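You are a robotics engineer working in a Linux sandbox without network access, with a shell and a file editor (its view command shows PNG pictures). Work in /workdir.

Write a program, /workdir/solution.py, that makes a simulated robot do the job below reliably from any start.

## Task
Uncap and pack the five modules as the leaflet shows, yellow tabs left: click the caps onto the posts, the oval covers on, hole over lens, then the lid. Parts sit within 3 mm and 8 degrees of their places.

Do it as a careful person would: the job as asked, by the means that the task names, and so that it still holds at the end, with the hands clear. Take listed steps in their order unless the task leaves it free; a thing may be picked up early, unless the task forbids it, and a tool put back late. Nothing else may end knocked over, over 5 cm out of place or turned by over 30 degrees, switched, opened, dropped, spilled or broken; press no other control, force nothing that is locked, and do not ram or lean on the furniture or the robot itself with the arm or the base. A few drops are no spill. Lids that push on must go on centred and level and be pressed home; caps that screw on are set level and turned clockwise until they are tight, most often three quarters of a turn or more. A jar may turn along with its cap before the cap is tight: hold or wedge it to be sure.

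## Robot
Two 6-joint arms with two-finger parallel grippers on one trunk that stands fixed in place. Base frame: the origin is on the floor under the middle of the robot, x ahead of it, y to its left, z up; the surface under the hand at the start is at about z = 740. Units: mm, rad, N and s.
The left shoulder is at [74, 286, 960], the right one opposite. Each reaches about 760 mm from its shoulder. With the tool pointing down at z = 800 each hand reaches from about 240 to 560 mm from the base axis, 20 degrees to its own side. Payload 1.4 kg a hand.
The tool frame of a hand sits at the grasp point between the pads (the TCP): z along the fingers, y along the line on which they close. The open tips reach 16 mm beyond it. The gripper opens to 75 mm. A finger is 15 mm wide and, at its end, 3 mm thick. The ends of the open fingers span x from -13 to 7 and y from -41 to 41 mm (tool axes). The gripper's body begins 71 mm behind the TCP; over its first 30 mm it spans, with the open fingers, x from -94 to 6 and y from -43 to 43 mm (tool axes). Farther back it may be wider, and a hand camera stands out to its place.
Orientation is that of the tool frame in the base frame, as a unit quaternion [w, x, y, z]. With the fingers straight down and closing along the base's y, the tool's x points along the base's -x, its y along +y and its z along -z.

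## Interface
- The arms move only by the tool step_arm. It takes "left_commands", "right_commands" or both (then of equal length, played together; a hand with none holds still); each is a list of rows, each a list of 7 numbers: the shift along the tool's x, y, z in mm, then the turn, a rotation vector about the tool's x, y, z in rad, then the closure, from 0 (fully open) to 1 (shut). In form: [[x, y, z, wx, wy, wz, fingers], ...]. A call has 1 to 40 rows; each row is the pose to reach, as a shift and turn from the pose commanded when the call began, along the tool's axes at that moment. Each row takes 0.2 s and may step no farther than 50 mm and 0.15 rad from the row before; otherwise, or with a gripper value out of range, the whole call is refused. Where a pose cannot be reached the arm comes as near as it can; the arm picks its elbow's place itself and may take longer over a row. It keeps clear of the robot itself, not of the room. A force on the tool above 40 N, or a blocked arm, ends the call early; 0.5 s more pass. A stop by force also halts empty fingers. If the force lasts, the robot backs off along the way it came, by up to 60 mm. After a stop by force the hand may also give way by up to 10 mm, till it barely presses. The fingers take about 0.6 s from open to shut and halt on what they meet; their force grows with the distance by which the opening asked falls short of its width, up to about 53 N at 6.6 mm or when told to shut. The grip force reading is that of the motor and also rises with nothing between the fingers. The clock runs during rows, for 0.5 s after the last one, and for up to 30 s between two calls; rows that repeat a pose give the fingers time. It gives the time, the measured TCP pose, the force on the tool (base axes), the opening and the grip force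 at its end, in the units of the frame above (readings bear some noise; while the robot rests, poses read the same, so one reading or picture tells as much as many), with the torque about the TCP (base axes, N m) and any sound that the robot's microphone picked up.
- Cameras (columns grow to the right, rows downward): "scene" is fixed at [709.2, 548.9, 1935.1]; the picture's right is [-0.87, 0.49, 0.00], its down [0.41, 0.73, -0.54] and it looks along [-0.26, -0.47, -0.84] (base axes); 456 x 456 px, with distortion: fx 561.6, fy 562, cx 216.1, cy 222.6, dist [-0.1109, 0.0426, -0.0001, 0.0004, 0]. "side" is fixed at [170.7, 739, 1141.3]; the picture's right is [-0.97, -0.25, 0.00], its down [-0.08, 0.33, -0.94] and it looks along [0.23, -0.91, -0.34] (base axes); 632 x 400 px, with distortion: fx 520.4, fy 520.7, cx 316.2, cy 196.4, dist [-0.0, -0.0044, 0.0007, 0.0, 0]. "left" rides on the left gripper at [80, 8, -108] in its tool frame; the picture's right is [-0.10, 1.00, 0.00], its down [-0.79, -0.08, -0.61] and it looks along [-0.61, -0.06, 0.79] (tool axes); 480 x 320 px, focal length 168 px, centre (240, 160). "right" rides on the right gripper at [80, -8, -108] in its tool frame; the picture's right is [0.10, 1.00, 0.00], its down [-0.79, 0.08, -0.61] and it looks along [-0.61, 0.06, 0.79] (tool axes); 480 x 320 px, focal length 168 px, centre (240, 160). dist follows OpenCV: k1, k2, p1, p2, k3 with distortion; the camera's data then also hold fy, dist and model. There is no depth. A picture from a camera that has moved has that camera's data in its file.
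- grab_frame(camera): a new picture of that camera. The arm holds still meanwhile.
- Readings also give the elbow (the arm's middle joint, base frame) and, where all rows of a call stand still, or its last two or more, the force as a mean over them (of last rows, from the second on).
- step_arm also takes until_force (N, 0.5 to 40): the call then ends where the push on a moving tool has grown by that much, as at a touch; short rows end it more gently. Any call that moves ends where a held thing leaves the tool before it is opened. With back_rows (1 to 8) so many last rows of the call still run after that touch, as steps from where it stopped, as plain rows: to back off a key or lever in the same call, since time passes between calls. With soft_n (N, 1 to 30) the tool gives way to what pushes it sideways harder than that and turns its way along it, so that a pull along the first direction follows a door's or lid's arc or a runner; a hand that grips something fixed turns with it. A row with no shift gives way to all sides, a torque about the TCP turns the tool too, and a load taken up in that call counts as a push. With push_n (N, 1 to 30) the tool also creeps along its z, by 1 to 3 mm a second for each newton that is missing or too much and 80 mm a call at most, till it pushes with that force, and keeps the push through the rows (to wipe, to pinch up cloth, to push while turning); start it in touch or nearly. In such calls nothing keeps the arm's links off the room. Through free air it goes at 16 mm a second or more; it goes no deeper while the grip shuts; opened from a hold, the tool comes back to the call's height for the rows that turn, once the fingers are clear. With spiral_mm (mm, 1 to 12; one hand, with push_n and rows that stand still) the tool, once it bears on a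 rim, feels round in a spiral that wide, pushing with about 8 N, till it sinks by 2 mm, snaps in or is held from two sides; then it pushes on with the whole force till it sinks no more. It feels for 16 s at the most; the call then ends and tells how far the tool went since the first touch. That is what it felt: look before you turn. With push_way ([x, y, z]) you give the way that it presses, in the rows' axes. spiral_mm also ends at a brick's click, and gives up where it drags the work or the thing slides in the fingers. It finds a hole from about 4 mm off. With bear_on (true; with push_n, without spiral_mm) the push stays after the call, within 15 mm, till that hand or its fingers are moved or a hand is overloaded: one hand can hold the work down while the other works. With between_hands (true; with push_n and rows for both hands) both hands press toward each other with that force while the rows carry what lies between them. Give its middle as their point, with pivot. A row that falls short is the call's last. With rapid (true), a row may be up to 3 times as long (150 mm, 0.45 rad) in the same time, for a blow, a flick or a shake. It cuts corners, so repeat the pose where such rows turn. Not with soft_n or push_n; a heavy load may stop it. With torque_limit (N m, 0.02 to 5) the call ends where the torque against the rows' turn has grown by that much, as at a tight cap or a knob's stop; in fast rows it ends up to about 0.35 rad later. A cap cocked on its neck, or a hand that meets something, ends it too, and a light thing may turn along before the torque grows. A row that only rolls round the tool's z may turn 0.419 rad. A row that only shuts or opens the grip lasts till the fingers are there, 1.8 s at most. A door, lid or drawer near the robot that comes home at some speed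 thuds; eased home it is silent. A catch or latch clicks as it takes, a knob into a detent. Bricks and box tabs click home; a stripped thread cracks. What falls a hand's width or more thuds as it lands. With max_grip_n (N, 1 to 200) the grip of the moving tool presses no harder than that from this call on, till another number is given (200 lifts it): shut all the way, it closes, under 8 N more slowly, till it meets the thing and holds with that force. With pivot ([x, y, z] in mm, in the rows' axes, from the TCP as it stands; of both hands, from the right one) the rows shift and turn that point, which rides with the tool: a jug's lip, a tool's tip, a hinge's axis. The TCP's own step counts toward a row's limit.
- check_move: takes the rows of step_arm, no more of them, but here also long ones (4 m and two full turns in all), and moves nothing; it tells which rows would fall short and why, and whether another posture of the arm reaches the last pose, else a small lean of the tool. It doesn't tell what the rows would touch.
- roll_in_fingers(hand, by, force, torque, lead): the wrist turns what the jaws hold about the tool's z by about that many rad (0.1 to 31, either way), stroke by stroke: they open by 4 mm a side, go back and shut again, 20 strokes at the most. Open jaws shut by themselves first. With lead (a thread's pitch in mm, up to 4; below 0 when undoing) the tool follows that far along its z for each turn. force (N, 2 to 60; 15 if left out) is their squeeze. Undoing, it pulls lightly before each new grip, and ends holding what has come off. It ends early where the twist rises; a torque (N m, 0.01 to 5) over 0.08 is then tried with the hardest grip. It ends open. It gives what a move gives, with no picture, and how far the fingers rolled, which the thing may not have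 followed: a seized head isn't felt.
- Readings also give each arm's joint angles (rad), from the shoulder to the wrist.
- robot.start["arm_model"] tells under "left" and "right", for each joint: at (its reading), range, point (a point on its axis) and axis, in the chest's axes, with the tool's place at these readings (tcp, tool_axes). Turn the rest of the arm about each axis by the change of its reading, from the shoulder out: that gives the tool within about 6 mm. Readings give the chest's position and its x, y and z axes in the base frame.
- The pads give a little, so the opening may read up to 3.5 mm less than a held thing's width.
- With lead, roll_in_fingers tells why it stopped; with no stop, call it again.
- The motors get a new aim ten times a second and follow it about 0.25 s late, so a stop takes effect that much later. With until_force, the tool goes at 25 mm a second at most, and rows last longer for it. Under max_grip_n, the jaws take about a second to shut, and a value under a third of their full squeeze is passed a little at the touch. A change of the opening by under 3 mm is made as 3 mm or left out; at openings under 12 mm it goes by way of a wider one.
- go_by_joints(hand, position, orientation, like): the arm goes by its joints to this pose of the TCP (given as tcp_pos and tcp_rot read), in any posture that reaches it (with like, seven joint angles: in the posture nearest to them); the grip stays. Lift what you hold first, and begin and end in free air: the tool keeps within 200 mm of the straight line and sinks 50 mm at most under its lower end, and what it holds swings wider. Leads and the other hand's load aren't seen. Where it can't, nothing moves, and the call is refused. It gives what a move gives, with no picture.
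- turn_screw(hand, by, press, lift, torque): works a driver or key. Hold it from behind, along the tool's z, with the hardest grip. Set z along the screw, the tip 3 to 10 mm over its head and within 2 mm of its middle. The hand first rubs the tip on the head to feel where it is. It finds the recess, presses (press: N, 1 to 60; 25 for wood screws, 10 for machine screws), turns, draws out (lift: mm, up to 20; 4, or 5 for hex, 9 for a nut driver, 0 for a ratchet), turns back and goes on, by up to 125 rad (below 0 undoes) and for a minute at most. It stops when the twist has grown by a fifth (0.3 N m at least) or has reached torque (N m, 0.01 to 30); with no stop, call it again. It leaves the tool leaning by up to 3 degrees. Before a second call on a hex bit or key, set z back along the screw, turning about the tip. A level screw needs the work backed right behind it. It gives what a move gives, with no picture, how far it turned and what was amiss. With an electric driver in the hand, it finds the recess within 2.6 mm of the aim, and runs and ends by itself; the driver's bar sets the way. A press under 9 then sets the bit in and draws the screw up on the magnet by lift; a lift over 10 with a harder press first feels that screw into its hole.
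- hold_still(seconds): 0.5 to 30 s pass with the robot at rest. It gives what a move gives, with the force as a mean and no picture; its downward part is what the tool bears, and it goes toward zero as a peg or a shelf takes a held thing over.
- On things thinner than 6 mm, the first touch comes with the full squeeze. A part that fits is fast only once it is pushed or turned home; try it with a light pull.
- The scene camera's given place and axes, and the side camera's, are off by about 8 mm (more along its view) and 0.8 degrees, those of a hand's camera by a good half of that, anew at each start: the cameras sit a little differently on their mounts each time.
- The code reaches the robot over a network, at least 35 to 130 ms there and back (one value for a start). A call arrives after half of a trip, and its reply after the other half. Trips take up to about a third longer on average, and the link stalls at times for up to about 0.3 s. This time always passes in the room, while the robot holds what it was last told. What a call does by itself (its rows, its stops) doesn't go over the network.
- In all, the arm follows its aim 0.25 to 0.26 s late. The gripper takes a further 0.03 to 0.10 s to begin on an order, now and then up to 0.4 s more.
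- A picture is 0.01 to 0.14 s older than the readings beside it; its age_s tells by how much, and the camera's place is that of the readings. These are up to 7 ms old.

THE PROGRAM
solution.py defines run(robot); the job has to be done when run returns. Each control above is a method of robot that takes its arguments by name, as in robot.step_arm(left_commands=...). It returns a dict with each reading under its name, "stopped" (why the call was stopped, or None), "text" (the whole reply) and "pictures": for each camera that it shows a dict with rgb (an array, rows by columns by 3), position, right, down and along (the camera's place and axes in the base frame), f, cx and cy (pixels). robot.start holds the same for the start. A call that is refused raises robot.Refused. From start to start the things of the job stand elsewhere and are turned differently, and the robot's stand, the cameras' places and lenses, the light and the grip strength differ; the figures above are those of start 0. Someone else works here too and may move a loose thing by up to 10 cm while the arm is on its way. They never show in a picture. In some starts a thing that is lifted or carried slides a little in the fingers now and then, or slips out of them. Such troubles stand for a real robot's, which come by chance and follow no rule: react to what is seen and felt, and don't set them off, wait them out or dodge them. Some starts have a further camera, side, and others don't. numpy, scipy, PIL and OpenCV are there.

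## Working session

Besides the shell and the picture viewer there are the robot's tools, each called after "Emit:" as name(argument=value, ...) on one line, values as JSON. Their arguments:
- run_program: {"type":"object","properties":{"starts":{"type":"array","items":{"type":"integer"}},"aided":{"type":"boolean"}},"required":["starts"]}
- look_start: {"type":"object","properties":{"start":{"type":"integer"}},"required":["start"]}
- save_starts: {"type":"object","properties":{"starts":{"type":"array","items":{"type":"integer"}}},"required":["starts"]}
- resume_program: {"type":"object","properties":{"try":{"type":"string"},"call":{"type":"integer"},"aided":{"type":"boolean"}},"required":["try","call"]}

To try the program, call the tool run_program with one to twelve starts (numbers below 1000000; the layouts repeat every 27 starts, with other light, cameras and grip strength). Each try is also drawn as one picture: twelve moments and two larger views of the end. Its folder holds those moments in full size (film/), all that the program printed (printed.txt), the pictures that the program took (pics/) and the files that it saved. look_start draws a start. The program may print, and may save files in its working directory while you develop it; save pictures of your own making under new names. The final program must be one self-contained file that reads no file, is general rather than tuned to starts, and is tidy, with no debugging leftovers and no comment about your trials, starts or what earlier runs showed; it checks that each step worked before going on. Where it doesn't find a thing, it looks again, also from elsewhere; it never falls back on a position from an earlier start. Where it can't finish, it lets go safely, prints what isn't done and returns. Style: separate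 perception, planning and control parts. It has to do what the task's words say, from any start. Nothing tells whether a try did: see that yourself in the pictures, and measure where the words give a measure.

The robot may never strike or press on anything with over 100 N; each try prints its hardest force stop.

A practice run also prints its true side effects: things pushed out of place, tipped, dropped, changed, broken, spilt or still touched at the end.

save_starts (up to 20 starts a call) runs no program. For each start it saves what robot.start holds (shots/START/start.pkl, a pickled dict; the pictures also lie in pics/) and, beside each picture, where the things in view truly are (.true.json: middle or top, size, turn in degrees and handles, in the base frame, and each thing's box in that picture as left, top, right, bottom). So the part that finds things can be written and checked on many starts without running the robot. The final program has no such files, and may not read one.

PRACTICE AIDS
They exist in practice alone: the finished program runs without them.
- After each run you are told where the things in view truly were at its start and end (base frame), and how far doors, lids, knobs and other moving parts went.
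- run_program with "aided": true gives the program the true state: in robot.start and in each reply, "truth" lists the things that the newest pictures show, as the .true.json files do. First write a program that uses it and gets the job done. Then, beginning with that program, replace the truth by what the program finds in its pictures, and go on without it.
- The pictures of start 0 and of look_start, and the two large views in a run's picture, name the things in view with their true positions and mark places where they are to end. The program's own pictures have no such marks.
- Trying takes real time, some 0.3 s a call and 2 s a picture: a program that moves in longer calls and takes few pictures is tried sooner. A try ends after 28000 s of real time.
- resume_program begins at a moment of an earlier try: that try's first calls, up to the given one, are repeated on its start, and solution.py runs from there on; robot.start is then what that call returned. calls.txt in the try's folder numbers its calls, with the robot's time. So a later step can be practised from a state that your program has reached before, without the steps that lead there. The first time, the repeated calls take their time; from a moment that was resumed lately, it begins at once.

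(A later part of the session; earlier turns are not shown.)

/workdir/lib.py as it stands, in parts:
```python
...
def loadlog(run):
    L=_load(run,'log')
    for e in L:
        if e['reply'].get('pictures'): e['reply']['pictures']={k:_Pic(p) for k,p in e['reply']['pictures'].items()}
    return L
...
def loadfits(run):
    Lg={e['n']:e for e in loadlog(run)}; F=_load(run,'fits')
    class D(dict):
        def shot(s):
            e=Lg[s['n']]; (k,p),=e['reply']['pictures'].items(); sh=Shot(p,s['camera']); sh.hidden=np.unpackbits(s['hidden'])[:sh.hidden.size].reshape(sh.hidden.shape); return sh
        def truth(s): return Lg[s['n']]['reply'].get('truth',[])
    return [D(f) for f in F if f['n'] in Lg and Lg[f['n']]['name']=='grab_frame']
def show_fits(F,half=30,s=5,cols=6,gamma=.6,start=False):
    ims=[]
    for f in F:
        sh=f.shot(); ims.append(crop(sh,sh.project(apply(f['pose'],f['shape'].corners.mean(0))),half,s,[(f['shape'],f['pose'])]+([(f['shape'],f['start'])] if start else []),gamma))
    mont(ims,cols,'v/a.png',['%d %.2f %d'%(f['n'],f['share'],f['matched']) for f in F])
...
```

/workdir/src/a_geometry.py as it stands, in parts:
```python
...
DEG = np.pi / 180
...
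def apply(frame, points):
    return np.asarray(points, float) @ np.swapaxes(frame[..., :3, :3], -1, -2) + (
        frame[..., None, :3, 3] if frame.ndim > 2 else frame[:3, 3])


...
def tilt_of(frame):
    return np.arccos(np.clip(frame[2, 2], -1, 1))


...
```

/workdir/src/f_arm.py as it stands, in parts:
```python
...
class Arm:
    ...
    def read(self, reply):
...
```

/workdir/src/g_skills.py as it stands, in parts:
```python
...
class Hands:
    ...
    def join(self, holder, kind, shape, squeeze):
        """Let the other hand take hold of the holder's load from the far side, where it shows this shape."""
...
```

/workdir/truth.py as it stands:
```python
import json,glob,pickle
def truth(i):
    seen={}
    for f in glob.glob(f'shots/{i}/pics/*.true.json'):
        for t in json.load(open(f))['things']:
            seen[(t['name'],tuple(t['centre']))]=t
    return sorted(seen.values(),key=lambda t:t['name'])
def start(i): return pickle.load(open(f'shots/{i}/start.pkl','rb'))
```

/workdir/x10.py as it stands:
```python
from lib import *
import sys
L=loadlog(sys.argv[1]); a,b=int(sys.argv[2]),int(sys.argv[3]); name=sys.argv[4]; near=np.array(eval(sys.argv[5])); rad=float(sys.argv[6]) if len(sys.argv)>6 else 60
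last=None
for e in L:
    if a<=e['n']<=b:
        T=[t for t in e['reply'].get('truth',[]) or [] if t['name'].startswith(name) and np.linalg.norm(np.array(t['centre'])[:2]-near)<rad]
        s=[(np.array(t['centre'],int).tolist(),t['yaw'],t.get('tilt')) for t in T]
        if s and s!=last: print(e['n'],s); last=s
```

View /workdir/runs/056_start587/film.png

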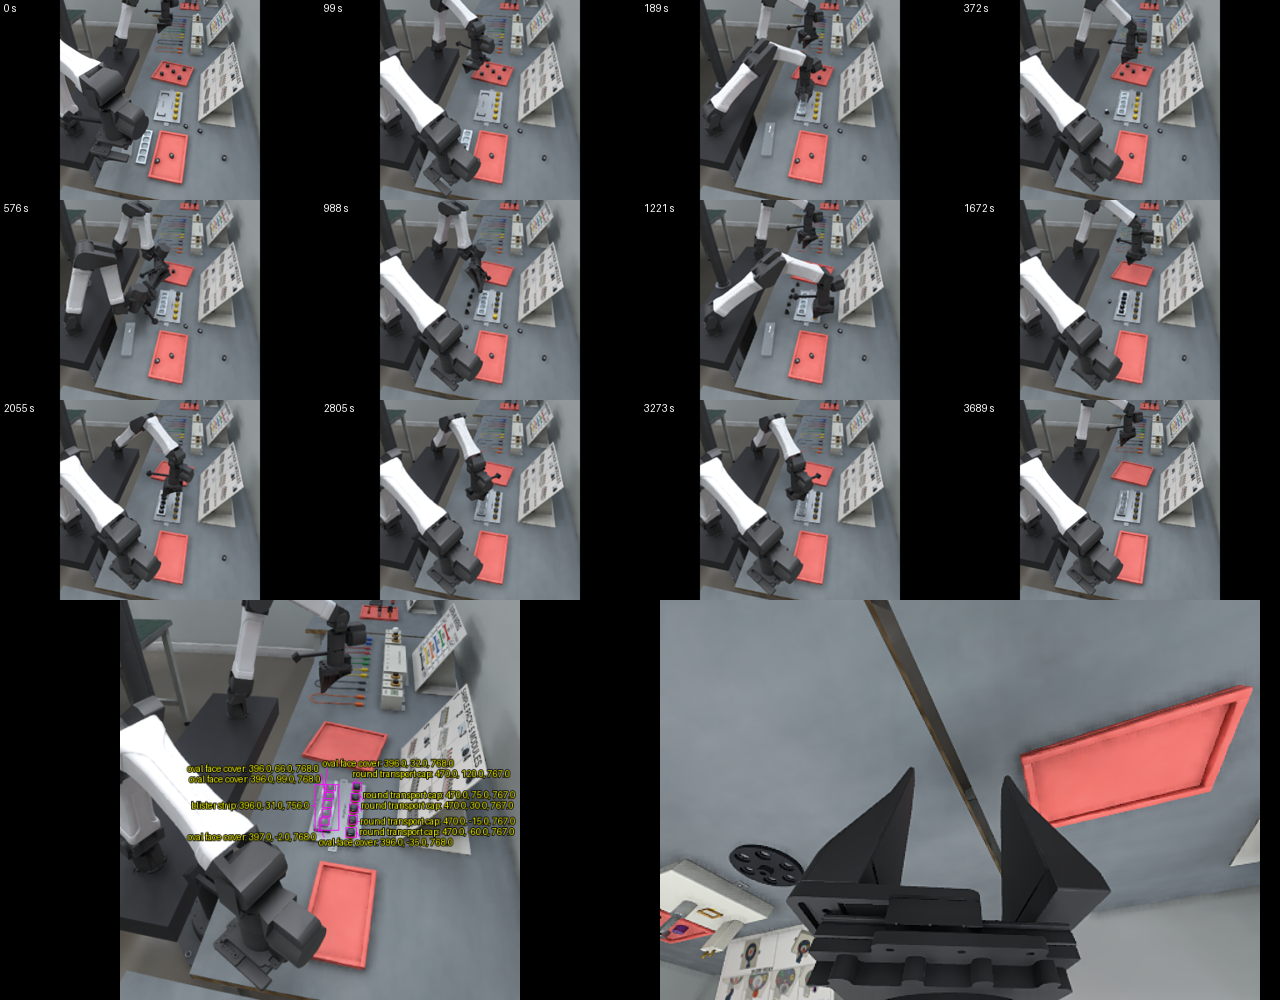

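```bash
cd /workdir && sed -n 624,690p runs/056_start595/dev.txt | grep -v "plate \|in hand" | cut -c1-150; python x10.py 056_start595 500 1292 sample "[393,-121]" 12 | cut -c1-80 | head -60
```

```text
checkpoint 934 cpu 138
checkpoint 934 cpu 138
  plan cover right cost 0.2 final True lean 0 askew 0 open 29.1 [ 394.48 -120.6   763.  ]
    937 recognise cover [ 495.4 -379.   749.5] yaw 166 err [-0.6  1.   1.6] yaw 0.8 front 1.43
    939 sight cover [ 496.4 -379.   750.5] yaw 165 err [0.4 1.  2.7] yaw 0.4 front 2.17
    941 sight cover [ 496.6 -378.9  750.1] yaw 165 err [0.6 1.1 2.2] yaw 0.5 front 2.94
    hovering [-2.61  0.59  9.13]
    arrived [-0.14 -0.08 -1.95]
    settled [ 0.52 -0.09  0.37]
    closed 16.8 expected 17.2
    948 held cover [ 496.3 -379.2  772.1] yaw 166 err [0.3 0.8 2.2] yaw 1.5 front 2.94
  deliver cover 2 cost 0.2 True
    951 held cover [ 331.8 -119.7  750.5] yaw -90 err [-0.2  0.3  2.6] yaw 0.9 front 2.94
    foot [ 1.38  0.13 -2.27] tips 4.9 [-3.5 -0.6 10.3]
    956 inspect True 751.0 module [ 393.9 -120.8  751. ] yaw -93 err [ 0.9 -0.8 -0. ] yaw -0.0 front 1.00
    958 held cover [ 392.1 -123.   786.2] yaw -93 err [ 0.9 -0.   0.3] yaw 0.9 front 2.94
    960 held cover [ 395.  -120.1  776.8] yaw -93 err [ 0.8 -0.1 -0.1] yaw 0.9 front 2.94
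    967 held cover [ 394.3 -120.3  775.9] yaw -93 err [ 1.1 -0.3  0.9] yaw 1.1 front 2.94
    969 held cover [ 395.7 -120.1  776.4] yaw -93 err [ 0.5 -1.1  0.5] yaw 1.1 front 2.94
    976 held cover [ 393.7 -121.2  777.4] yaw -93 err [ 0.5 -1.2  0.5] yaw 1.0 front 2.94
    980 held cover [ 396.8 -119.8  777.5] yaw -93 err [ 0.5 -0.9  0.6] yaw 0.9 front 2.94
    987 held cover [ 391.9 -121.7  774.8] yaw -93 err [ 0.6 -0.7  0.9] yaw 0.8 front 2.94
checkpoint 988 cpu 142
    990 held cover [ 392.2 -122.6  766.8] yaw -93 err [ 0.1 -0.6 -0.2] yaw -0.0 front 2.94
    DIP cover [0. 0.] calls 33 [ 1.8 -1.  -4.4 -9.7 -0.9 -0. ] -2.3 true [ 1  0 10] yaw -93 -97 tilt 11 2 mod [ 392 -122  762]
    push 8 [3.3 1.8 6.8] [ 392.36 -121.52  782.88] 16.8
    push 14 [ 3.6  1.1 10.2] [ 392.49 -121.16  782.41] 16.8
    push 19 [ 3.   0.7 14.8] [ 392.02 -121.29  781.79] 16.8
   # 995 step_arm None ['heard: snap']
    push 23 [ 1.9  1.  17.3] [ 392.06 -121.41  780.22] 16.8
    997 held cover [ 394.5 -120.9  761.1] yaw -90 err [ 1.5  0.1 -0.8] yaw 0.1 front 2.94
    DOWN cover [ 0.3  0.1 -1.9  0.8  0.1  0.1] -1.7 1
checkpoint 999 cpu 142
checkpoint 999 cpu 142
  plan cover right cost 3.9 final True lean 0 askew 0 open 24.1 [ 394.46 -154.2   763.  ]
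    1002 recognise cover [ 429.8 -404.7  749.5] yaw -0 err [-0.2 -0.7  1.6] yaw 0.5 front 1.64
    1004 sight cover [ 430.2 -404.8  749.9] yaw 0 err [ 0.2 -0.8  2. ] yaw 1.1 front 2.26
    1006 sight cover [ 430.5 -405.1  749.6] yaw -0 err [ 0.5 -1.1  1.7] yaw 0.8 front 2.98
    hovering [-2.04 -0.03 11.69]
    arrived [-0.64 -0.1  -0.63]
    settled [-0.64 -0.1  -0.63]
    closed 16.8 expected 17.1
    1010 held cover [ 432.2 -404.9  770.5] yaw -0 err [ 0.2 -0.   1.6] yaw 0.9 front 2.98
  deliver cover 1 cost 0.6 True
774 [([393, -123, 785], -93.0, 0)]
776 [([396, -121, 774], -93.0, 0)]
778 [([399, -118, 776], -93.0, 1)]
779 [([395, -120, 774], -93.0, 0)]
781 [([393, -121, 766], -93.0, 1)]
783 [([393, -121, 761], -93.0, 0)]
787 [([393, -120, 761], -93.0, 0)]
989 [([392, -122, 762], -97.0, 2)]
991 [([393, -121, 761], -94.0, 1)]
992 [([393, -121, 761], -94.0, 0)]
994 [([393, -121, 760], -94.0, 0)]
996 [([393, -121, 761], -94.0, 0)]
998 [([393, -122, 761], -100.0, 0)]
1131 [([393, -121, 761], -100.0, 0)]
1135 [([393, -122, 761], -100.0, 0)]
1138 [([393, -121, 761], -100.0, 0)]
```

```bash
cd /workdir && cat > x11.py <<'E'
from lib import *
import re,sys,os
for run in sorted(os.listdir('runs')):
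    if run[:3] not in sys.argv[1:]: continue
    txt=open(f'runs/{run}/dev.txt').read().split('\n')
    L={e['n']:e for e in loadlog(run)}
    # state of truth per call
    for i,l in enumerate(txt):
        if 'DOWN cover' in l and l.endswith(' 1'):
            j=next(k for k in range(i,len(txt)) if txt[k].startswith('checkpoint') or 'TROUBLE' in txt[k])
            if 'TROUBLE' in txt[j]: continue
            n=int(txt[j].split()[1]); ncen=sum('centred' in t for t in txt[i:j])
            e=L[n-1]; side='left' if 'left_commands' in e['args'] else 'right'
            near=apply(e['arms'][side]['tool'],[0,0,10])[:2]
            def get(k,name):
                for kk in range(k,k-6,-1):
                    T=[t for t in L[kk]['reply'].get('truth',[]) or [] if t['name'].startswith(name) and np.linalg.norm(np.array(t['centre'])[:2]-near)<20]
                    if T: return T[0]
            def later(name):
                r=None
                for kk in range(n,max(L)+1):
                    T=[t for t in L[kk]['reply'].get('truth',[]) or [] if t['name'].startswith(name) and np.linalg.norm(np.array(t['centre'])[:2]-near)<20]
                    if T: r=T[0]
                return r
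            ys=lambda name:' '.join('%3d'%(t['yaw']+90) if t else '  ?' for t in [get(n-2,name),get(n-1,name),get(n,name),later(name)])
            a,b=L[n-2]['arms'][side],L[n-1]['arms'][side]
            R=a['tool'][:3,:3]
            print(run[-3:],n,side[0],'c%d'%ncen,'mod',ys('sample'),'| cov',ys('oval'),'| move',(R.T@(b['tool']-a['tool'])[:3,3]).round(1),'F',(R.T@np.array(L[n-2]['reply'][side+'_force'])).round(0),'lean %.0f'%(180-tilt_of(a['tool'])/DEG),'w',a['width'])
E
python x11.py 056 055
```

```text
Traceback (most recent call last):
  File "/workdir/x11.py", line 28, in <module>
    print(run[-3:],n,side[0],'c%d'%ncen,'mod',ys('sample'),'| cov',ys('oval'),'| move',(R.T@(b['tool']-a['tool'])[:3,3]).round(1),'F',(R.T@np.array(L[n-2]['reply'][side+'_force'])).round(0),'lean %.0f'%(180-tilt_of(a['tool'])/DEG),'w',a['width'])
                                                                                                                                                    ~~~~~~~~~~~~~~~^^^^^^^^^^^^^^^
KeyError: 'right_force'
```

```bash
cd /workdir && sed -i "s/np.array(L\[n-2\]\['reply'\]\[side+'_force'\])/np.array(next(L[k]['reply'][side+'_force'] for k in range(n-2,0,-1) if side+'_force' in L[k]['reply']))/" x11.py && python x11.py 056 055
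```

```text
564 814 r c1 mod  -3  -3  -3  -5 | cov   0   0   0  -1 | move [ 0.9 -0.6 -0.2] F [-2.  1.  2.] lean 1 w 16.7
564 921 r c1 mod  -4  -4  -4  -7 | cov   0   0   0  -3 | move [ 0.2 -0.2 -0. ] F [-2.  1.  1.] lean 3 w 16.9
564 995 r c1 mod   1   1   1   1 | cov   0   0   0   1 | move [ 1.3 -0.  -0.2] F [-3.  2.  1.] lean 8 w 16.7
564 1252 l c0 mod  -1  -1  -1  -2 | cov   0   0   0   0 | move [-0.5 -0.5 -0.2] F [-2. -0. -4.] lean 17 w 16.7
564 1399 r c0 mod  -2  -3  -3  -3 | cov   0   0   0   0 | move [ 0.7 -0.1 -0.4] F [-1.  1. -5.] lean 1 w 16.9
565 825 r c0 mod  -1  -1  -1  -1 | cov   0   0   0   0 | move [ 0.1 -0.7  0. ] F [-0.  0. -3.] lean 2 w 16.7
565 863 r c0 mod  -1  -4  -4  -4 | cov   0  -2  -2  -2 | move [ 0.4 -0.3 -0.1] F [-1.  0. -4.] lean 2 w 16.7
565 899 r c0 mod  -6  -6  -6  -6 | cov   0   0   0   0 | move [ 0.1  0.1 -0.1] F [-0.  0. -5.] lean 3 w 16.9
565 1066 r c1 mod   0   0   0   0 | cov  -1  -1  -1  -1 | move [ 0.1 -0.   0. ] F [-5.  3.  2.] lean 6 w 16.7
566 1030 r c2 mod  -1  -1  -1  -3 | cov   0   0   0  -2 | move [-2.3  1.6 -0.8] F [ 3. -3. -2.] lean 23 w 16.8
566 1204 l c2 mod  -2  -2  -2  -5 | cov  -1  -1  -1  -3 | move [ 0.2  0.2 -0.2] F [-2. -3.  2.] lean 24 w 16.8
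566 1248 r c2 mod   2   2   2   1 | cov   2   2   2   1 | move [-4.9  3.1 -1.8] F [ 3. -2. -2.] lean 32 w 16.8
566 1528 r c1 mod   1   1   1   0 | cov   3   3   3   2 | move [-0.6  0.4 -0.6] F [ 4. -2. -1.] lean 13 w 16.6
566 1723 l c1 mod   2   2   2   0 | cov   0   0   0  -2 | move [-0.5  0.5 -0.1] F [-3. -2.  3.] lean 16 w 16.8
567 909 r c1 mod  -3  -3  -3  -4 | cov  -1  -2  -2  -3 | move [ 0.8 -0.1 -0.7] F [-5.  2.  1.] lean 2 w 16.8
567 955 r c1 mod  -2  -2  -2  -3 | cov   0   0   0  -1 | move [ 0.2 -0.1  0.7] F [ 4. -1. -1.] lean 1 w 16.8
567 1050 r c1 mod  -2  -2  -2  -5 | cov   1   1   1  -2 | move [-0.3 -0.1 -1. ] F [-3.  1.  2.] lean 6 w 16.8
567 1123 r c1 mod   2   2   2   2 | cov   1   1   1   1 | move [ 0.2 -0.4 -0. ] F [-3.  1.  2.] lean 8 w 16.8
567 1230 r c0 mod  -2  -2  -2  -2 | cov  -1  -1  -1  -1 | move [-0.3  0.1 -0.1] F [-1.  0. -2.] lean 17 w 16.8
568 920 r c0 mod  -1  -1  -1  -1 | cov   0   0   0   0 | move [ 0.2 -0.2 -0.2] F [ 1. -0. -3.] lean 3 w 16.9
568 963 r c0 mod   0   0   0   0 | cov   0   0   0   0 | move [ 0.1  0.1 -0.1] F [ 1.  0. -4.] lean 1 w 16.8
568 1011 r c0 mod   1   1   1   1 | cov  -1  -1  -1  -1 | move [ 0.5 -0.3 -0.2] F [ 1.  0. -4.] lean 3 w 16.7
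568 1108 r c0 mod   0   4   4   4 | cov   0   4   4   4 | move [-1.7 -0.1 -0.1] F [ 1. -1. -4.] lean 7 w 16.9
568 1231 r c0 mod  -1   0   0   0 | cov   2   3   3   3 | move [-0.5 -0.2 -0. ] F [ 1. -2. -3.] lean 7 w 16.8
569 943 r c0 mod   0   0   0   0 | cov   0   0   0   0 | move [-0.4  0.3 -0.5] F [-2.  2. -4.] lean 6 w 16.8
569 1373 r c0 mod  -2  -2  -2  -2 | cov   0   0   0   0 | move [-0.9  0.7 -0.4] F [-1.  1. -5.] lean 7 w 16.8
569 1413 r c0 mod   1   1   1   1 | cov   0   0   0   0 | move [-0.6  0.4 -0.2] F [-2.  0. -3.] lean 16 w 16.8
569 1495 l c0 mod   0   0   0   0 | cov  -1  -1  -1  -1 | move [-0.3 -0.  -0.2] F [ 1.  0. -4.] lean 7 w 16.9
569 1555 r c0 mod   3   3   3   3 | cov   0   0   0   0 | move [-0.8  0.6 -0.3] F [-2. -0. -3.] lean 23 w 16.8
575 2318 l c1 mod  -2  -2  -2  -2 | cov  -1  -1  -1  -1 | move [0.5 0.6 0.1] F [-3. -2.  3.] lean 23 w 16.8
575 2460 l c0 mod   3   3   3   3 | cov   2   2   2   2 | move [-1.7 -0.1  0.1] F [-1.  1. -3.] lean 35 w 16.8
575 2523 r c0 mod   1   1   1   1 | cov   2   2   2   2 | move [-1.6 -0.   0.6] F [-2. -0. -1.] lean 54 w 16.8
579 769 r c1 mod   1   1   1   1 | cov   0   0   0   0 | move [ 0.1 -1.   0.1] F [-1.  5.  2.] lean 24 w 16.9
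579 975 r c1 mod  -3  -3  -3  -3 | cov  -1  -1  -1  -1 | move [-1.  -1.   0.3] F [0. 2. 1.] lean 33 w 16.9
579 1048 l c1 mod  -2  -2  -2  -2 | cov  -1  -1  -1  -1 | move [1.2 0.7 2.5] F [ 0.  0. -1.] lean 2 w 16.9
579 1106 r c0 mod  -2  -2  -2  -2 | cov  -1  -1  -1  -1 | move [-0.2  0.1 -0.2] F [-2.  1. -3.] lean 32 w 16.9
579 1163 r c0 mod   0   1   1   1 | cov  -1   0   0   0 | move [-2.4  0.2  0.7] F [-1. -3. -3.] lean 37 w 16.9
580 887 r c1 mod   1   1   1   0 | cov   1   1   1   1 | move [ 0.6 -0.8  0.3] F [-4.  3.  3.] lean 24 w 16.6
580 973 r c0 mod  -1  -1  -1  -1 | cov   1   1   1   1 | move [-0.8  0.3 -0.1] F [-1. -1. -2.] lean 39 w 16.8
580 1037 l c0 mod  -2  -2  -2  -1 | cov   0   0   0   1 | move [-0.8 -0.2 -0.2] F [ 0.  1. -4.] lean 15 w 16.8
580 1098 l c1 mod   0   0   0   0 | cov   0   0   0   0 | move [0.4 0.5 0. ] F [-2. -2.  3.] lean 15 w 16.6
580 1266 r c1 mod   3   3   4   4 | cov   2   2   3   3 | move [ 2.9 -1.4  2.8] F [-1. -0. -1.] lean 30 w 16.6
587 819 r c1 mod  -1  -1  -1  -1 | cov   0   0   0   0 | move [-0.7  0.1 -0.4] F [ 1. -0.  1.] lean 16 w 16.8
587 871 r c1 mod   0   0   0   1 | cov  -1  -1  -1   0 | move [ 0.  -0.1  0.1] F [-3.  4.  2.] lean 8 w 16.8
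587 954 l c1 mod  -1  -1  -1   1 | cov   0   0   0   2 | move [0.2 0.4 0. ] F [-1. -1.  0.] lean 7 w 16.8
587 1339 l c0 mod   0   0   0   3 | cov   0   0   0   3 | move [-0.8 -0.6 -0.2] F [-1.  0. -4.] lean 14 w 16.8
587 1461 l c0 mod   2   2   2   4 | cov   2   2   2   4 | move [-0.3 -0.2 -0.2] F [-2. -1. -4.] lean 5 w 16.8
590 820 r c0 mod   1   1   1   1 | cov   0   0   0   0 | move [-1.1  0.3 -0.3] F [-0.  1. -4.] lean 17 w 16.8
590 876 r c0 mod   2   2   2   2 | cov   0   0   0   0 | move [-1.   0.1 -0.3] F [ 0. -1. -4.] lean 15 w 16.8
590 1412 l c1 mod  -2  -3  -3  -3 | cov  -1  -2  -2  -2 | move [ 0.5  0.4 -0.1] F [-4. -3.  1.] lean 1 w 17.0
590 1568 l c0 mod   2   7   7   7 | cov   2   7   7   7 | move [-0.1 -0.3 -0.2] F [-2. -1. -4.] lean 7 w 16.8
590 1953 l c0 mod   1   1   1   1 | cov   1   1   1   1 | move [-0.4 -0.7 -0.2] F [-1.  0. -4.] lean 15 w 16.8
592 885 r c0 mod   1   1   1  -1 | cov   0   0   0  -1 | move [ 0.2  0.1 -0.2] F [-0.  0. -4.] lean 1 w 16.9
592 1035 r c0 mod   2   2   2   1 | cov   0   0   0  -1 | move [ 0.   0.2 -0.3] F [-1.  1. -4.] lean 2 w 16.9
592 1112 r c0 mod   1  -3  -3  -3 | cov   0  -4  -4  -4 | move [ 0.  -0.2 -0.1] F [ 0.  1. -4.] lean 1 w 16.9
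592 1170 r c1 mod   1   0   0   0 | cov  -1  -1  -1  -2 | move [ 0.4 -0.3  0.1] F [-2.  0.  0.] lean 1 w 16.9
592 1204 r c0 mod   0   3   3   2 | cov   1   4   4   4 | move [ 0.4  0.4 -0.2] F [-0. -0. -4.] lean 1 w 16.7
594 923 r c1 mod  -3  -2  -2  -2 | cov   0   0   0   0 | move [ 0.3 -0.1  0.1] F [-5.  1.  1.] lean 1 w 16.7
594 1016 r c1 mod  -2  -2  -2  -2 | cov  -2  -2  -2  -2 | move [ 0.4 -0.  -0. ] F [-5.  2.  2.] lean 3 w 17.0
594 1070 r c1 mod   1   1   1   1 | cov   1   1   1   1 | move [-0.2  0.   0. ] F [-2.  1. -1.] lean 7 w 16.7
594 1137 r c1 mod   1   1   1   1 | cov   1   1   1   1 | move [ 0.2 -0.2 -0.1] F [ 3. -1. -1.] lean 7 w 16.7
594 1220 l c1 mod   3   3   3   3 | cov   2   2   2   2 | move [-0.1 -0.4  0.1] F [1. 1. 1.] lean 25 w 16.7
595 934 r c0 mod   0   0   0   0 | cov   1   1   1   0 | move [-0.2 -0.5 -0.1] F [-1.  0. -5.] lean 1 w 16.8
595 999 r c0 mod  -4 -10 -10 -10 | cov   0  -7  -7  -7 | move [-0.1 -0.2 -0.2] F [-0.  1. -4.] lean 1 w 16.8
595 1046 r c0 mod  -2  -2  -2  -2 | cov  -1  -1  -1  -1 | move [ 0.3 -0.2 -0.3] F [ 0.  1. -5.] lean 2 w 16.8
595 1141 r c1 mod  -4  -4  -4  -4 | cov   0   0   0   0 | move [-0.   0.  -0.2] F [-3.  2.  1.] lean 8 w 16.8
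595 1255 r c0 mod   0  -7  -7  -7 | cov   1  -5  -5  -5 | move [ 0.1 -0.  -0.1] F [ 0. -1. -4.] lean 2 w 16.8
602 1119 l c1 mod  -2  -2  -2  -2 | cov  -2  -2  -2  -2 | move [0.2 0.  0.2] F [ 0.  0. -1.] lean 22 w 16.6
602 1209 r c0 mod   0   0   0   0 | cov   0   0   0   0 | move [-2.  -0.6  0.2] F [-1. -1. -3.] lean 46 w 16.6
602 1292 l c1 mod   1   1   1   1 | cov   1   1   1   1 | move [-0.9 -0.5 -0.3] F [ 0. -0.  3.] lean 30 w 16.6
604 877 r c0 mod  -2  -2  -2  -2 | cov   0   0   0   0 | move [-0.3  0.4 -0.3] F [ 0. -0. -4.] lean 17 w 16.8
604 946 r c0 mod   0   0   0  -1 | cov   0   0   0   0 | move [-1.1  0.7 -0.5] F [-1. -0. -4.] lean 16 w 16.8
604 1019 r c0 mod   1   0   0   0 | cov   0   0   0   0 | move [-1.3  0.4 -0.8] F [ 1. -2. -4.] lean 16 w 16.8
604 1077 r c0 mod   2   2   2   2 | cov   0   0   0   0 | move [-0.8  0.2 -0.1] F [-2.  0. -2.] lean 24 w 16.8
604 1152 r c0 mod   0   0   0   0 | cov   1   1   1   1 | move [-1.   0.1  0. ] F [-1.  0. -3.] lean 31 w 16.8
```

```bash
cd /workdir && grep -n "TAB" src/*.py | cut -c1-190; sed -n '/^def tab_/,/^def ring_evidence/p' src/c_vision.py; grep -n "^def \|^class " src/c_vision.py | tr '\n' ' '
```

```text
src/b_shapes.py:290:TABLE_Z = 740.0
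src/b_shapes.py:314:TAB = np.array([-12.3, -4.4, 8.5])
src/c_vision.py:253:        found = [shot.on_plane(uv, TABLE_Z + 17)[:2] for uv, _ in blobs(yellowness(shot.rgb) > 0.42, 15)]
src/c_vision.py:264:                best, best_score = flat_pose(*posts[2], TABLE_Z, np.arctan2(-along[0], along[1])), score
src/c_vision.py:325:        return score, flat_pose(x, y, TABLE_Z, yaw)
src/c_vision.py:347:    points = apply(frames, TAB + grid([-0.3], span(3, 1.5), [-1.5, -0.5, 0.5]))
src/c_vision.py:358:    point = apply(frame, TAB)
src/c_vision.py:372:    frames = frame @ pose(TAB, rotation(span(36 * DEG, DEG)[:, None] * UP)) @ pose(-TAB)
src/d_scene.py:27:        self.propped = kind.long and frame[2, 3] > TABLE_Z + 2
src/d_scene.py:139:                or self.floors()[-1].distance(np.r_[thing.place[:2], TABLE_Z + 1]) < 0]
src/d_scene.py:176:        blister, point = self.blister_under(place), np.r_[place[:2], TABLE_Z + 1]
src/d_scene.py:179:        return TABLE_Z + max([2 * block.half[2] for block in self.floors() if block.distance(point) < 0], default=0)
src/d_scene.py:252:        self.trays, ground = [], Map(*WITHIN_SIGHT, TABLE_Z + TRAY_HEIGHT)
src/d_scene.py:288:        score, frame = Map((90, -600), (680, 350), TABLE_Z + kind.height).match(clear, kind.size[:2], GREY, *look)
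src/d_scene.py:294:            maps = [Map(lead[:2] - 150, lead[:2] + 150, TABLE_Z + floor + kind.height) for floor in (0, 7, 14, 21)]
src/d_scene.py:302:        ground = Map(*WITHIN_SIGHT, TABLE_Z + 14)
src/e_plan.py:7:SAFE_Z = TABLE_Z + 50.0         # only the leaflet and the robot reach higher than this
src/e_plan.py:10:TABLE = Block(pose([0, 0, TABLE_Z - 200]), 2000, 2000, 200)
src/e_plan.py:191:        higher = [block for block in self.scene.floors() if TABLE_Z + 2 * block.half[2] > floor + 3]
src/e_plan.py:194:        headroom = np.min([block.distance(body).min(-1) for block in self.scene.blocks([thing]) + [TABLE]], axis=0)
src/e_plan.py:233:        spots = step_pose(grid(np.arange(275, 540, 20.0), span(400, 20), [TABLE_Z + 9], [0], [0], yaws))
src/e_plan.py:235:        room = np.min([block.distance(outline * [1, 1, 0] + [0, 0, z]).min(-1) for z in (TABLE_Z + 3, TABLE_Z + 10)
src/e_plan.py:290:            total = total[spot, k] + self.crowding(tools, grasps.widths[good[k]] + 7, thing, TABLE_Z) + self.cramped(arm, tools)
src/e_plan.py:316:        costs = costs[good] + self.crowding(tools[good], grasps.widths[0] + 7, thing, TABLE_Z) + self.cramped(arm, tools[good])
src/e_plan.py:328:        costs = self.strain(arm, tools) + self.crowding(tools, arm.width, arm.load, TABLE_Z + PLATE_TOP)
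src/e_plan.py:340:            behind = eye + (corners - eye) * (eye[..., 2:] - TABLE_Z - TRAY_FLOOR) / (eye - corners)[..., 2:]
src/e_plan.py:372:        total, blocks = total[place, k], self.scene.blocks([holder.load]) + [TABLE] + ROBOT_BODY
src/e_plan.py:385:        blocks = self.scene.blocks(self.scene.things) + self.scene.floors() + [TABLE] + ROBOT_BODY
src/f_arm.py:27:        return pose(np.stack([state[..., 0], state[..., 1], zero + TABLE_Z], -1),
src/h_job.py:57:                if self.view(arm, np.array([*(target + aside), TABLE_Z]), 270 - 30 * (self.sweeps % 2)):
src/h_job.py:67:        target = np.array([max(place[0], 240), place[1], TABLE_Z])
src/h_job.py:240:            self.put_near(arm, arm.station(0.0, 380, TABLE_Z))
def tab_turn(shot, frame):
    """By how much a module's pose has to be turned for the yellow tab to be where it shows; None if it does not."""
    turns = np.arange(-np.pi, np.pi, 2 * DEG)
    frames = frame @ pose(axes=rotation(turns[:, None] * UP))
    points = apply(frames, TAB + grid([-0.3], span(3, 1.5), [-1.5, -0.5, 0.5]))
    uv, rays = shot.project(points), shot.eye - points.mean(1)
    facing = (frames[:, :3, 0] * rays).sum(1) < 0.25 * np.linalg.norm(rays, axis=1)
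    yellow = yellowness(sample(shot.rgb, uv))
    scores = (yellow - np.median(yellow)).mean(1) * facing
    best = scores.argmax()
    return turns[best] - 1.5 * DEG if scores[best] > 0.15 and shot.sees(uv[best]).mean() > 0.7 else None


def track_tab(shot, frame):
    """The pose of a module that has slid in its pocket, from its yellow tab; None if that does not show."""
    point = apply(frame, TAB)
    uv = shot.project(point) + grid(span(8, 0.4), span(8, 0.4)) * shot.focal / np.linalg.norm(shot.eye - point)
    red, green, blue = (np.maximum(sample(shot.rgb, uv), 1).T / 255) ** GAMMA
    yellow = red + green - blue * np.median((red + green) / blue)
    weights = np.clip(yellow / yellow.max() - 0.25, 0, 0.35)
    head = sample(shot.rgb, shot.project(apply(frame, grid([-3, 0, 3], [-5, 0, 5], [13, 18])))).mean(1)
    bright = np.percentile(red + green, 90)
    if yellow.max() < 0.13 * bright or not 25 < np.count_nonzero(weights) < 260 or 2 * (np.median(head) / 255) ** GAMMA > 0.16 * bright:
        return None
    return shifted(frame, shot.on_plane(weights @ uv / weights.sum(), point[2]) - point)


def turn_about_tab(shot, frame):
    """The pose of a module whose tab is placed well, turned so that its head fits too; None if that does not show."""
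    frames = frame @ pose(TAB, rotation(span(36 * DEG, DEG)[:, None] * UP)) @ pose(-TAB)
    uv, normals, _ = shot.edge_pixels(frames, *MODULE.seated.edges(apply(inverse(frame), shot.eye))[:2])
    if not uv.size:
        return None
    image = cv2.GaussianBlur(shot.channels[GREY], (0, 0), 0.6) ** 0.7
    outside, inside = sample(image, uv + normals), sample(image, uv - normals)
    scores = ((outside - inside) * shot.sees(uv)).mean(1) / np.percentile(outside, 90)
    return frames[max(scores.argmax() - 2, 0)] if scores.max() > 0.15 else None


def ring_evidence(shot, frame):
10:def shade(light): 15:def sample(image, uv): 26:def picture_pose(picture): 30:class Shot: 102:def find_edges(image, uv, normals, reach, polarity): 121:def contrast(shot, shape, frames, blur=1.2, limit=0.4): 138:def best_pose(shot, shape, frames, **options): 142:def search_near(shots, shape, frame, reach, turns=(0.0,), step=1.0, **options): 152:def slide_lid(shot, frame): 159:class Fit: 167:def fit_shape(shot, shape, start, spread, expected=None, reaches=(4, 2.5, 1.5), faintest=5.0): 203:def ledge_evidence(shot, frame, shifts): 215:def gauge_lid(shot, expected): 227:def find_mount(picture, tool): 238:def blobs(mask, smallest): 243:def yellowness(rgb): 248:def guess_plate(shots): 268:def search_plate(shot, shape, expected): 277:class Map: 336:def match(shot, shape, start, toppled): 343:def tab_turn(shot, frame): 356:def track_tab(shot, frame): 370:def turn_about_tab(shot, frame): 382:def ring_evidence(shot, frame): 
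```

```bash
cd /workdir && sed -n 700,930p runs/056_start590/dev.txt | grep -v "plate \|in hand\|held\|checkpoint" | cut -c1-150 | head -70
```

```text
    settled [-0.01 -0.97 -0.07]
    closed 17.0 expected 17.1
  deliver cover 3 cost 1.9 True
    foot [ 1.15 -0.1  -1.35] tips 1.1 [-1.4  2.4  9.4]
    917 inspect True 751.0 module [395.2  62.1 751. ] yaw -92 err [ 1.2 -0.9 -0. ] yaw -2.2 front 1.00
    DIP cover [0. 0.] calls 15 [ 0.7  0.7  0.4 -8.6  0.  -0.3] 2.2 true [-2 -3 16] yaw -92 -90 tilt 9 2 mod [393  64 761]
    DIP cover [0. 0.] calls 40 [ 0.2  0.7  0.8 -9.8  0.7 -0. ] 2.9 true [-1 -1 16] yaw -92 -90 tilt 10 1 mod [393  64 761]
    DIP cover [ 1.6 -1.6] calls 8 [  0.2  -0.2   0.3 -10.7   1.2  -0.3] 2.7 true [-3 -2 16] yaw -92 -90 tilt 11 1 mod [393  64 761]
    986 inspect True 751.0 module [394.6  63.6 751. ] yaw -88 err [ 1.6 -1.4 -0. ] yaw 1.8 front 1.00
    DIP cover [-1.6 -1.6] calls 18 [ 1.   1.4  0.4 -9.5  0.  -0.2] 2.4 true [-2 -2 16] yaw -88 -90 tilt 10 2 mod [393  64 761]
    DIP cover [0.  1.6] calls 12 [  0.8   0.6   0.9 -10.3   0.6  -0.3] 3.2 true [-2 -3 16] yaw -88 -89 tilt 10 1 mod [393  65 761]
    DIP cover [1.6 1.6] calls 29 [  0.5   1.1   0.7 -10.    0.5  -0.1] 2.9 true [ 0 -3 16] yaw -88 -89 tilt 10 1 mod [393  65 761]
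    1051 inspect True 751.0 module [394.5  63.2 751. ] yaw -85 err [ 1.5 -1.8 -0. ] yaw 3.8 front 1.00
    DIP cover [-1.6  1.6] calls 14 [ 1.1  0.9  0.1 -9.   0.3 -0.1] 2.0 true [ 1 -2 16] yaw -85 -89 tilt 10 1 mod [393  65 761]
    DIP cover [ 0.  -3.2] calls 32 [ 1.2  2.2  0.3 -9.4  0.2  0.3] 2.3 true [ 1 -1 15] yaw -84 -91 tilt 10 4 mod [394  64 762]
    DIP cover [3.2 0. ] calls 10 [  0.2   0.2   0.4 -10.2   0.8   0.2] 2.6 true [-1 -2 16] yaw -84 -85 tilt 11 1 mod [393  64 761]
    1113 inspect True 751.0 module [394.4  62.8 751. ] yaw -85 err [ 1.4 -1.2 -0. ] yaw -0.2 front 1.00
    DIP cover [-3.2  0. ] calls 29 [ 0.2  0.1 -0.1 -9.5  0.1  0.1] 2.0 true [-1 -1 16] yaw -84 -85 tilt 10 1 mod [393  64 761]

TROUBLE the cover finds no way into its seat
    stands [-0.34  1.93  1.13]
    1155 recognise cover [315.9  23.3 742.3] yaw 143 err [ 0.9 -0.7  2.4] yaw 2.3 front 8.44
  plan cover right cost 1.6 final False lean 30 askew -15 open 31.2 [315.  80. 740.]
    1160 recognise cover [ 632. -240.  739.] yaw 152 err [-3.  -3.  -0.9] yaw -0.5 front 2.29
    1162 sight cover [ 632.1 -240.   738.2] yaw 152 err [-2.9 -3.  -1.7] yaw -0.3 front 3.25
    1164 sight cover [ 632.5 -240.   738.3] yaw 152 err [-2.4 -3.  -1.5] yaw -0.5 front 4.04
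    hovering [-2.35 -1.2   9.59]
    arrived [-3.48 -0.68 -3.47]
    settled [-0.15  0.05 -0.31]
    closed 17.7 expected 19.2
  deliver cover 2 cost 0.5 False
    stands [-0.83 -5.45  8.75]
    stands [-0.97 -4.08  9.52]
    stands [-3.22 -3.56  9.7 ]
    stands [-2.44 -3.45  8.73]

TROUBLE there is no free spot for the cover
    stands [-2.43 -2.96  8.42]
    stands [-4.47 -3.33  6.9 ]
```

```bash
cd /workdir && sed -n 690,745p runs/056_start590/dev.txt | grep -v "plate \|checkpoint" | cut -c1-130 | head -34; python - <<'E'
from lib import *
F=[f for f in loadfits('056_start590') if 905<=f['n']<=990 and f['by']=='refine']
show_fits(F[:3]+F[3::3][:5],half=45,s=4,cols=4)
E
```

```text
  plan cover left cost 0.3 final True lean 8 askew 0 open 29.1 [395.63  62.65 762.99]
    902 recognise cover [313.7  16.1 742. ] yaw -140 err [0.7 0.1 2.2] yaw 0.5 front 5.96
    904 sight cover [313.2  16.8 742.5] yaw -140 err [0.2 0.8 2.6] yaw 0.0 front 6.60
    906 sight cover [313.1  16.8 742.7] yaw -140 err [0.1 0.8 2.8] yaw 0.0 front 7.27
    hovering [ 0.24 -1.2  11.81]
    arrived [-0.01 -0.97 -0.07]
    settled [-0.01 -0.97 -0.07]
    closed 17.0 expected 17.1
    in hand 1 [-0.62  0.11 -0.66] [-0.54 -0.05 -0.22] askew 0.3
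    910 held cover [312.5  17.3 766.2] yaw -140 err [0.6 0.3 2.3] yaw -0.3 front 7.27
  deliver cover 3 cost 1.9 True
    in hand 1 [0.02 0.01 0.14] [-0.39  0.01 -0.1 ] askew 0.4
    912 held cover [335.6  61.6 750.9] yaw -90 err [ 0.6 -0.4  2. ] yaw -0.2 front 7.27
    foot [ 1.15 -0.1  -1.35] tips 1.1 [-1.4  2.4  9.4]
    917 inspect True 751.0 module [395.2  62.1 751. ] yaw -92 err [ 1.2 -0.9 -0. ] yaw -2.2 front 1.00
    in hand 1 [-0.01  0.03 -0.25] [ 0.35 -0.01 -0.03] askew 0.5
    919 held cover [393.9  60.  788.4] yaw -92 err [ 2.7  0.  -0.5] yaw -0.4 front 7.27
    in hand 1 [-0.    0.01 -0.1 ] [ 0.42  0.01 -0.03] askew 0.5
    921 held cover [392.9  61.3 776.6] yaw -92 err [ 1.6 -0.8 -0.3] yaw -0.3 front 7.27
    in hand 1 [-0.    0.02 -0.05] [ 0.26  0.   -0.03] askew 0.5
    927 held cover [394.4  61.3 777. ] yaw -92 err [ 2.2 -0.7  0.1] yaw -0.3 front 7.27
    in hand 1 [0.   0.   0.01] [0.15 0.   0.02] askew 0.5
    931 held cover [393.9  59.5 777.1] yaw -93 err [ 2.6 -0.5  0.2] yaw -0.6 front 7.27
    in hand 1 [-0.01 -0.   -0.04] [-0.02  0.01 -0.  ] askew 0.5
    933 held cover [392.5  60.5 771.5] yaw -93 err [ 2.3 -0.6 -0.4] yaw -0.5 front 7.27
    DIP cover [0. 0.] calls 15 [ 0.7  0.7  0.4 -8.6  0.  -0.3] 2.2 true [-2 -3 16] yaw -92 -90 tilt 9 2 mod [393  64 761]
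    in hand 1 [-0.    0.01  0.03] [0.05 0.   0.  ] askew 0.5
    935 held cover [391.2  61.6 775.8] yaw -92 err [ 2.  -0.5 -0.1] yaw -0.5 front 7.27
    in hand 1 [-0.01  0.   -0.03] [0.04 0.01 0.  ] askew 0.5
    942 held cover [396.4  58.5 779.8] yaw -92 err [ 2.1 -0.5 -0.1] yaw -0.5 front 7.27
    in hand 1 [-0. -0.  0.] [0.09 0.   0.01] askew 0.5
    946 held cover [396.3  61.9 775.7] yaw -92 err [ 2.1 -0.1 -0.2] yaw -0.1 front 7.27
    in hand 1 [-0.   -0.01 -0.01] [0.02 0.01 0.  ] askew 0.5
    950 held cover [395.2  61.7 776.8] yaw -92 err [ 2.  -0.3  0.9] yaw -0.2 front 7.27
```

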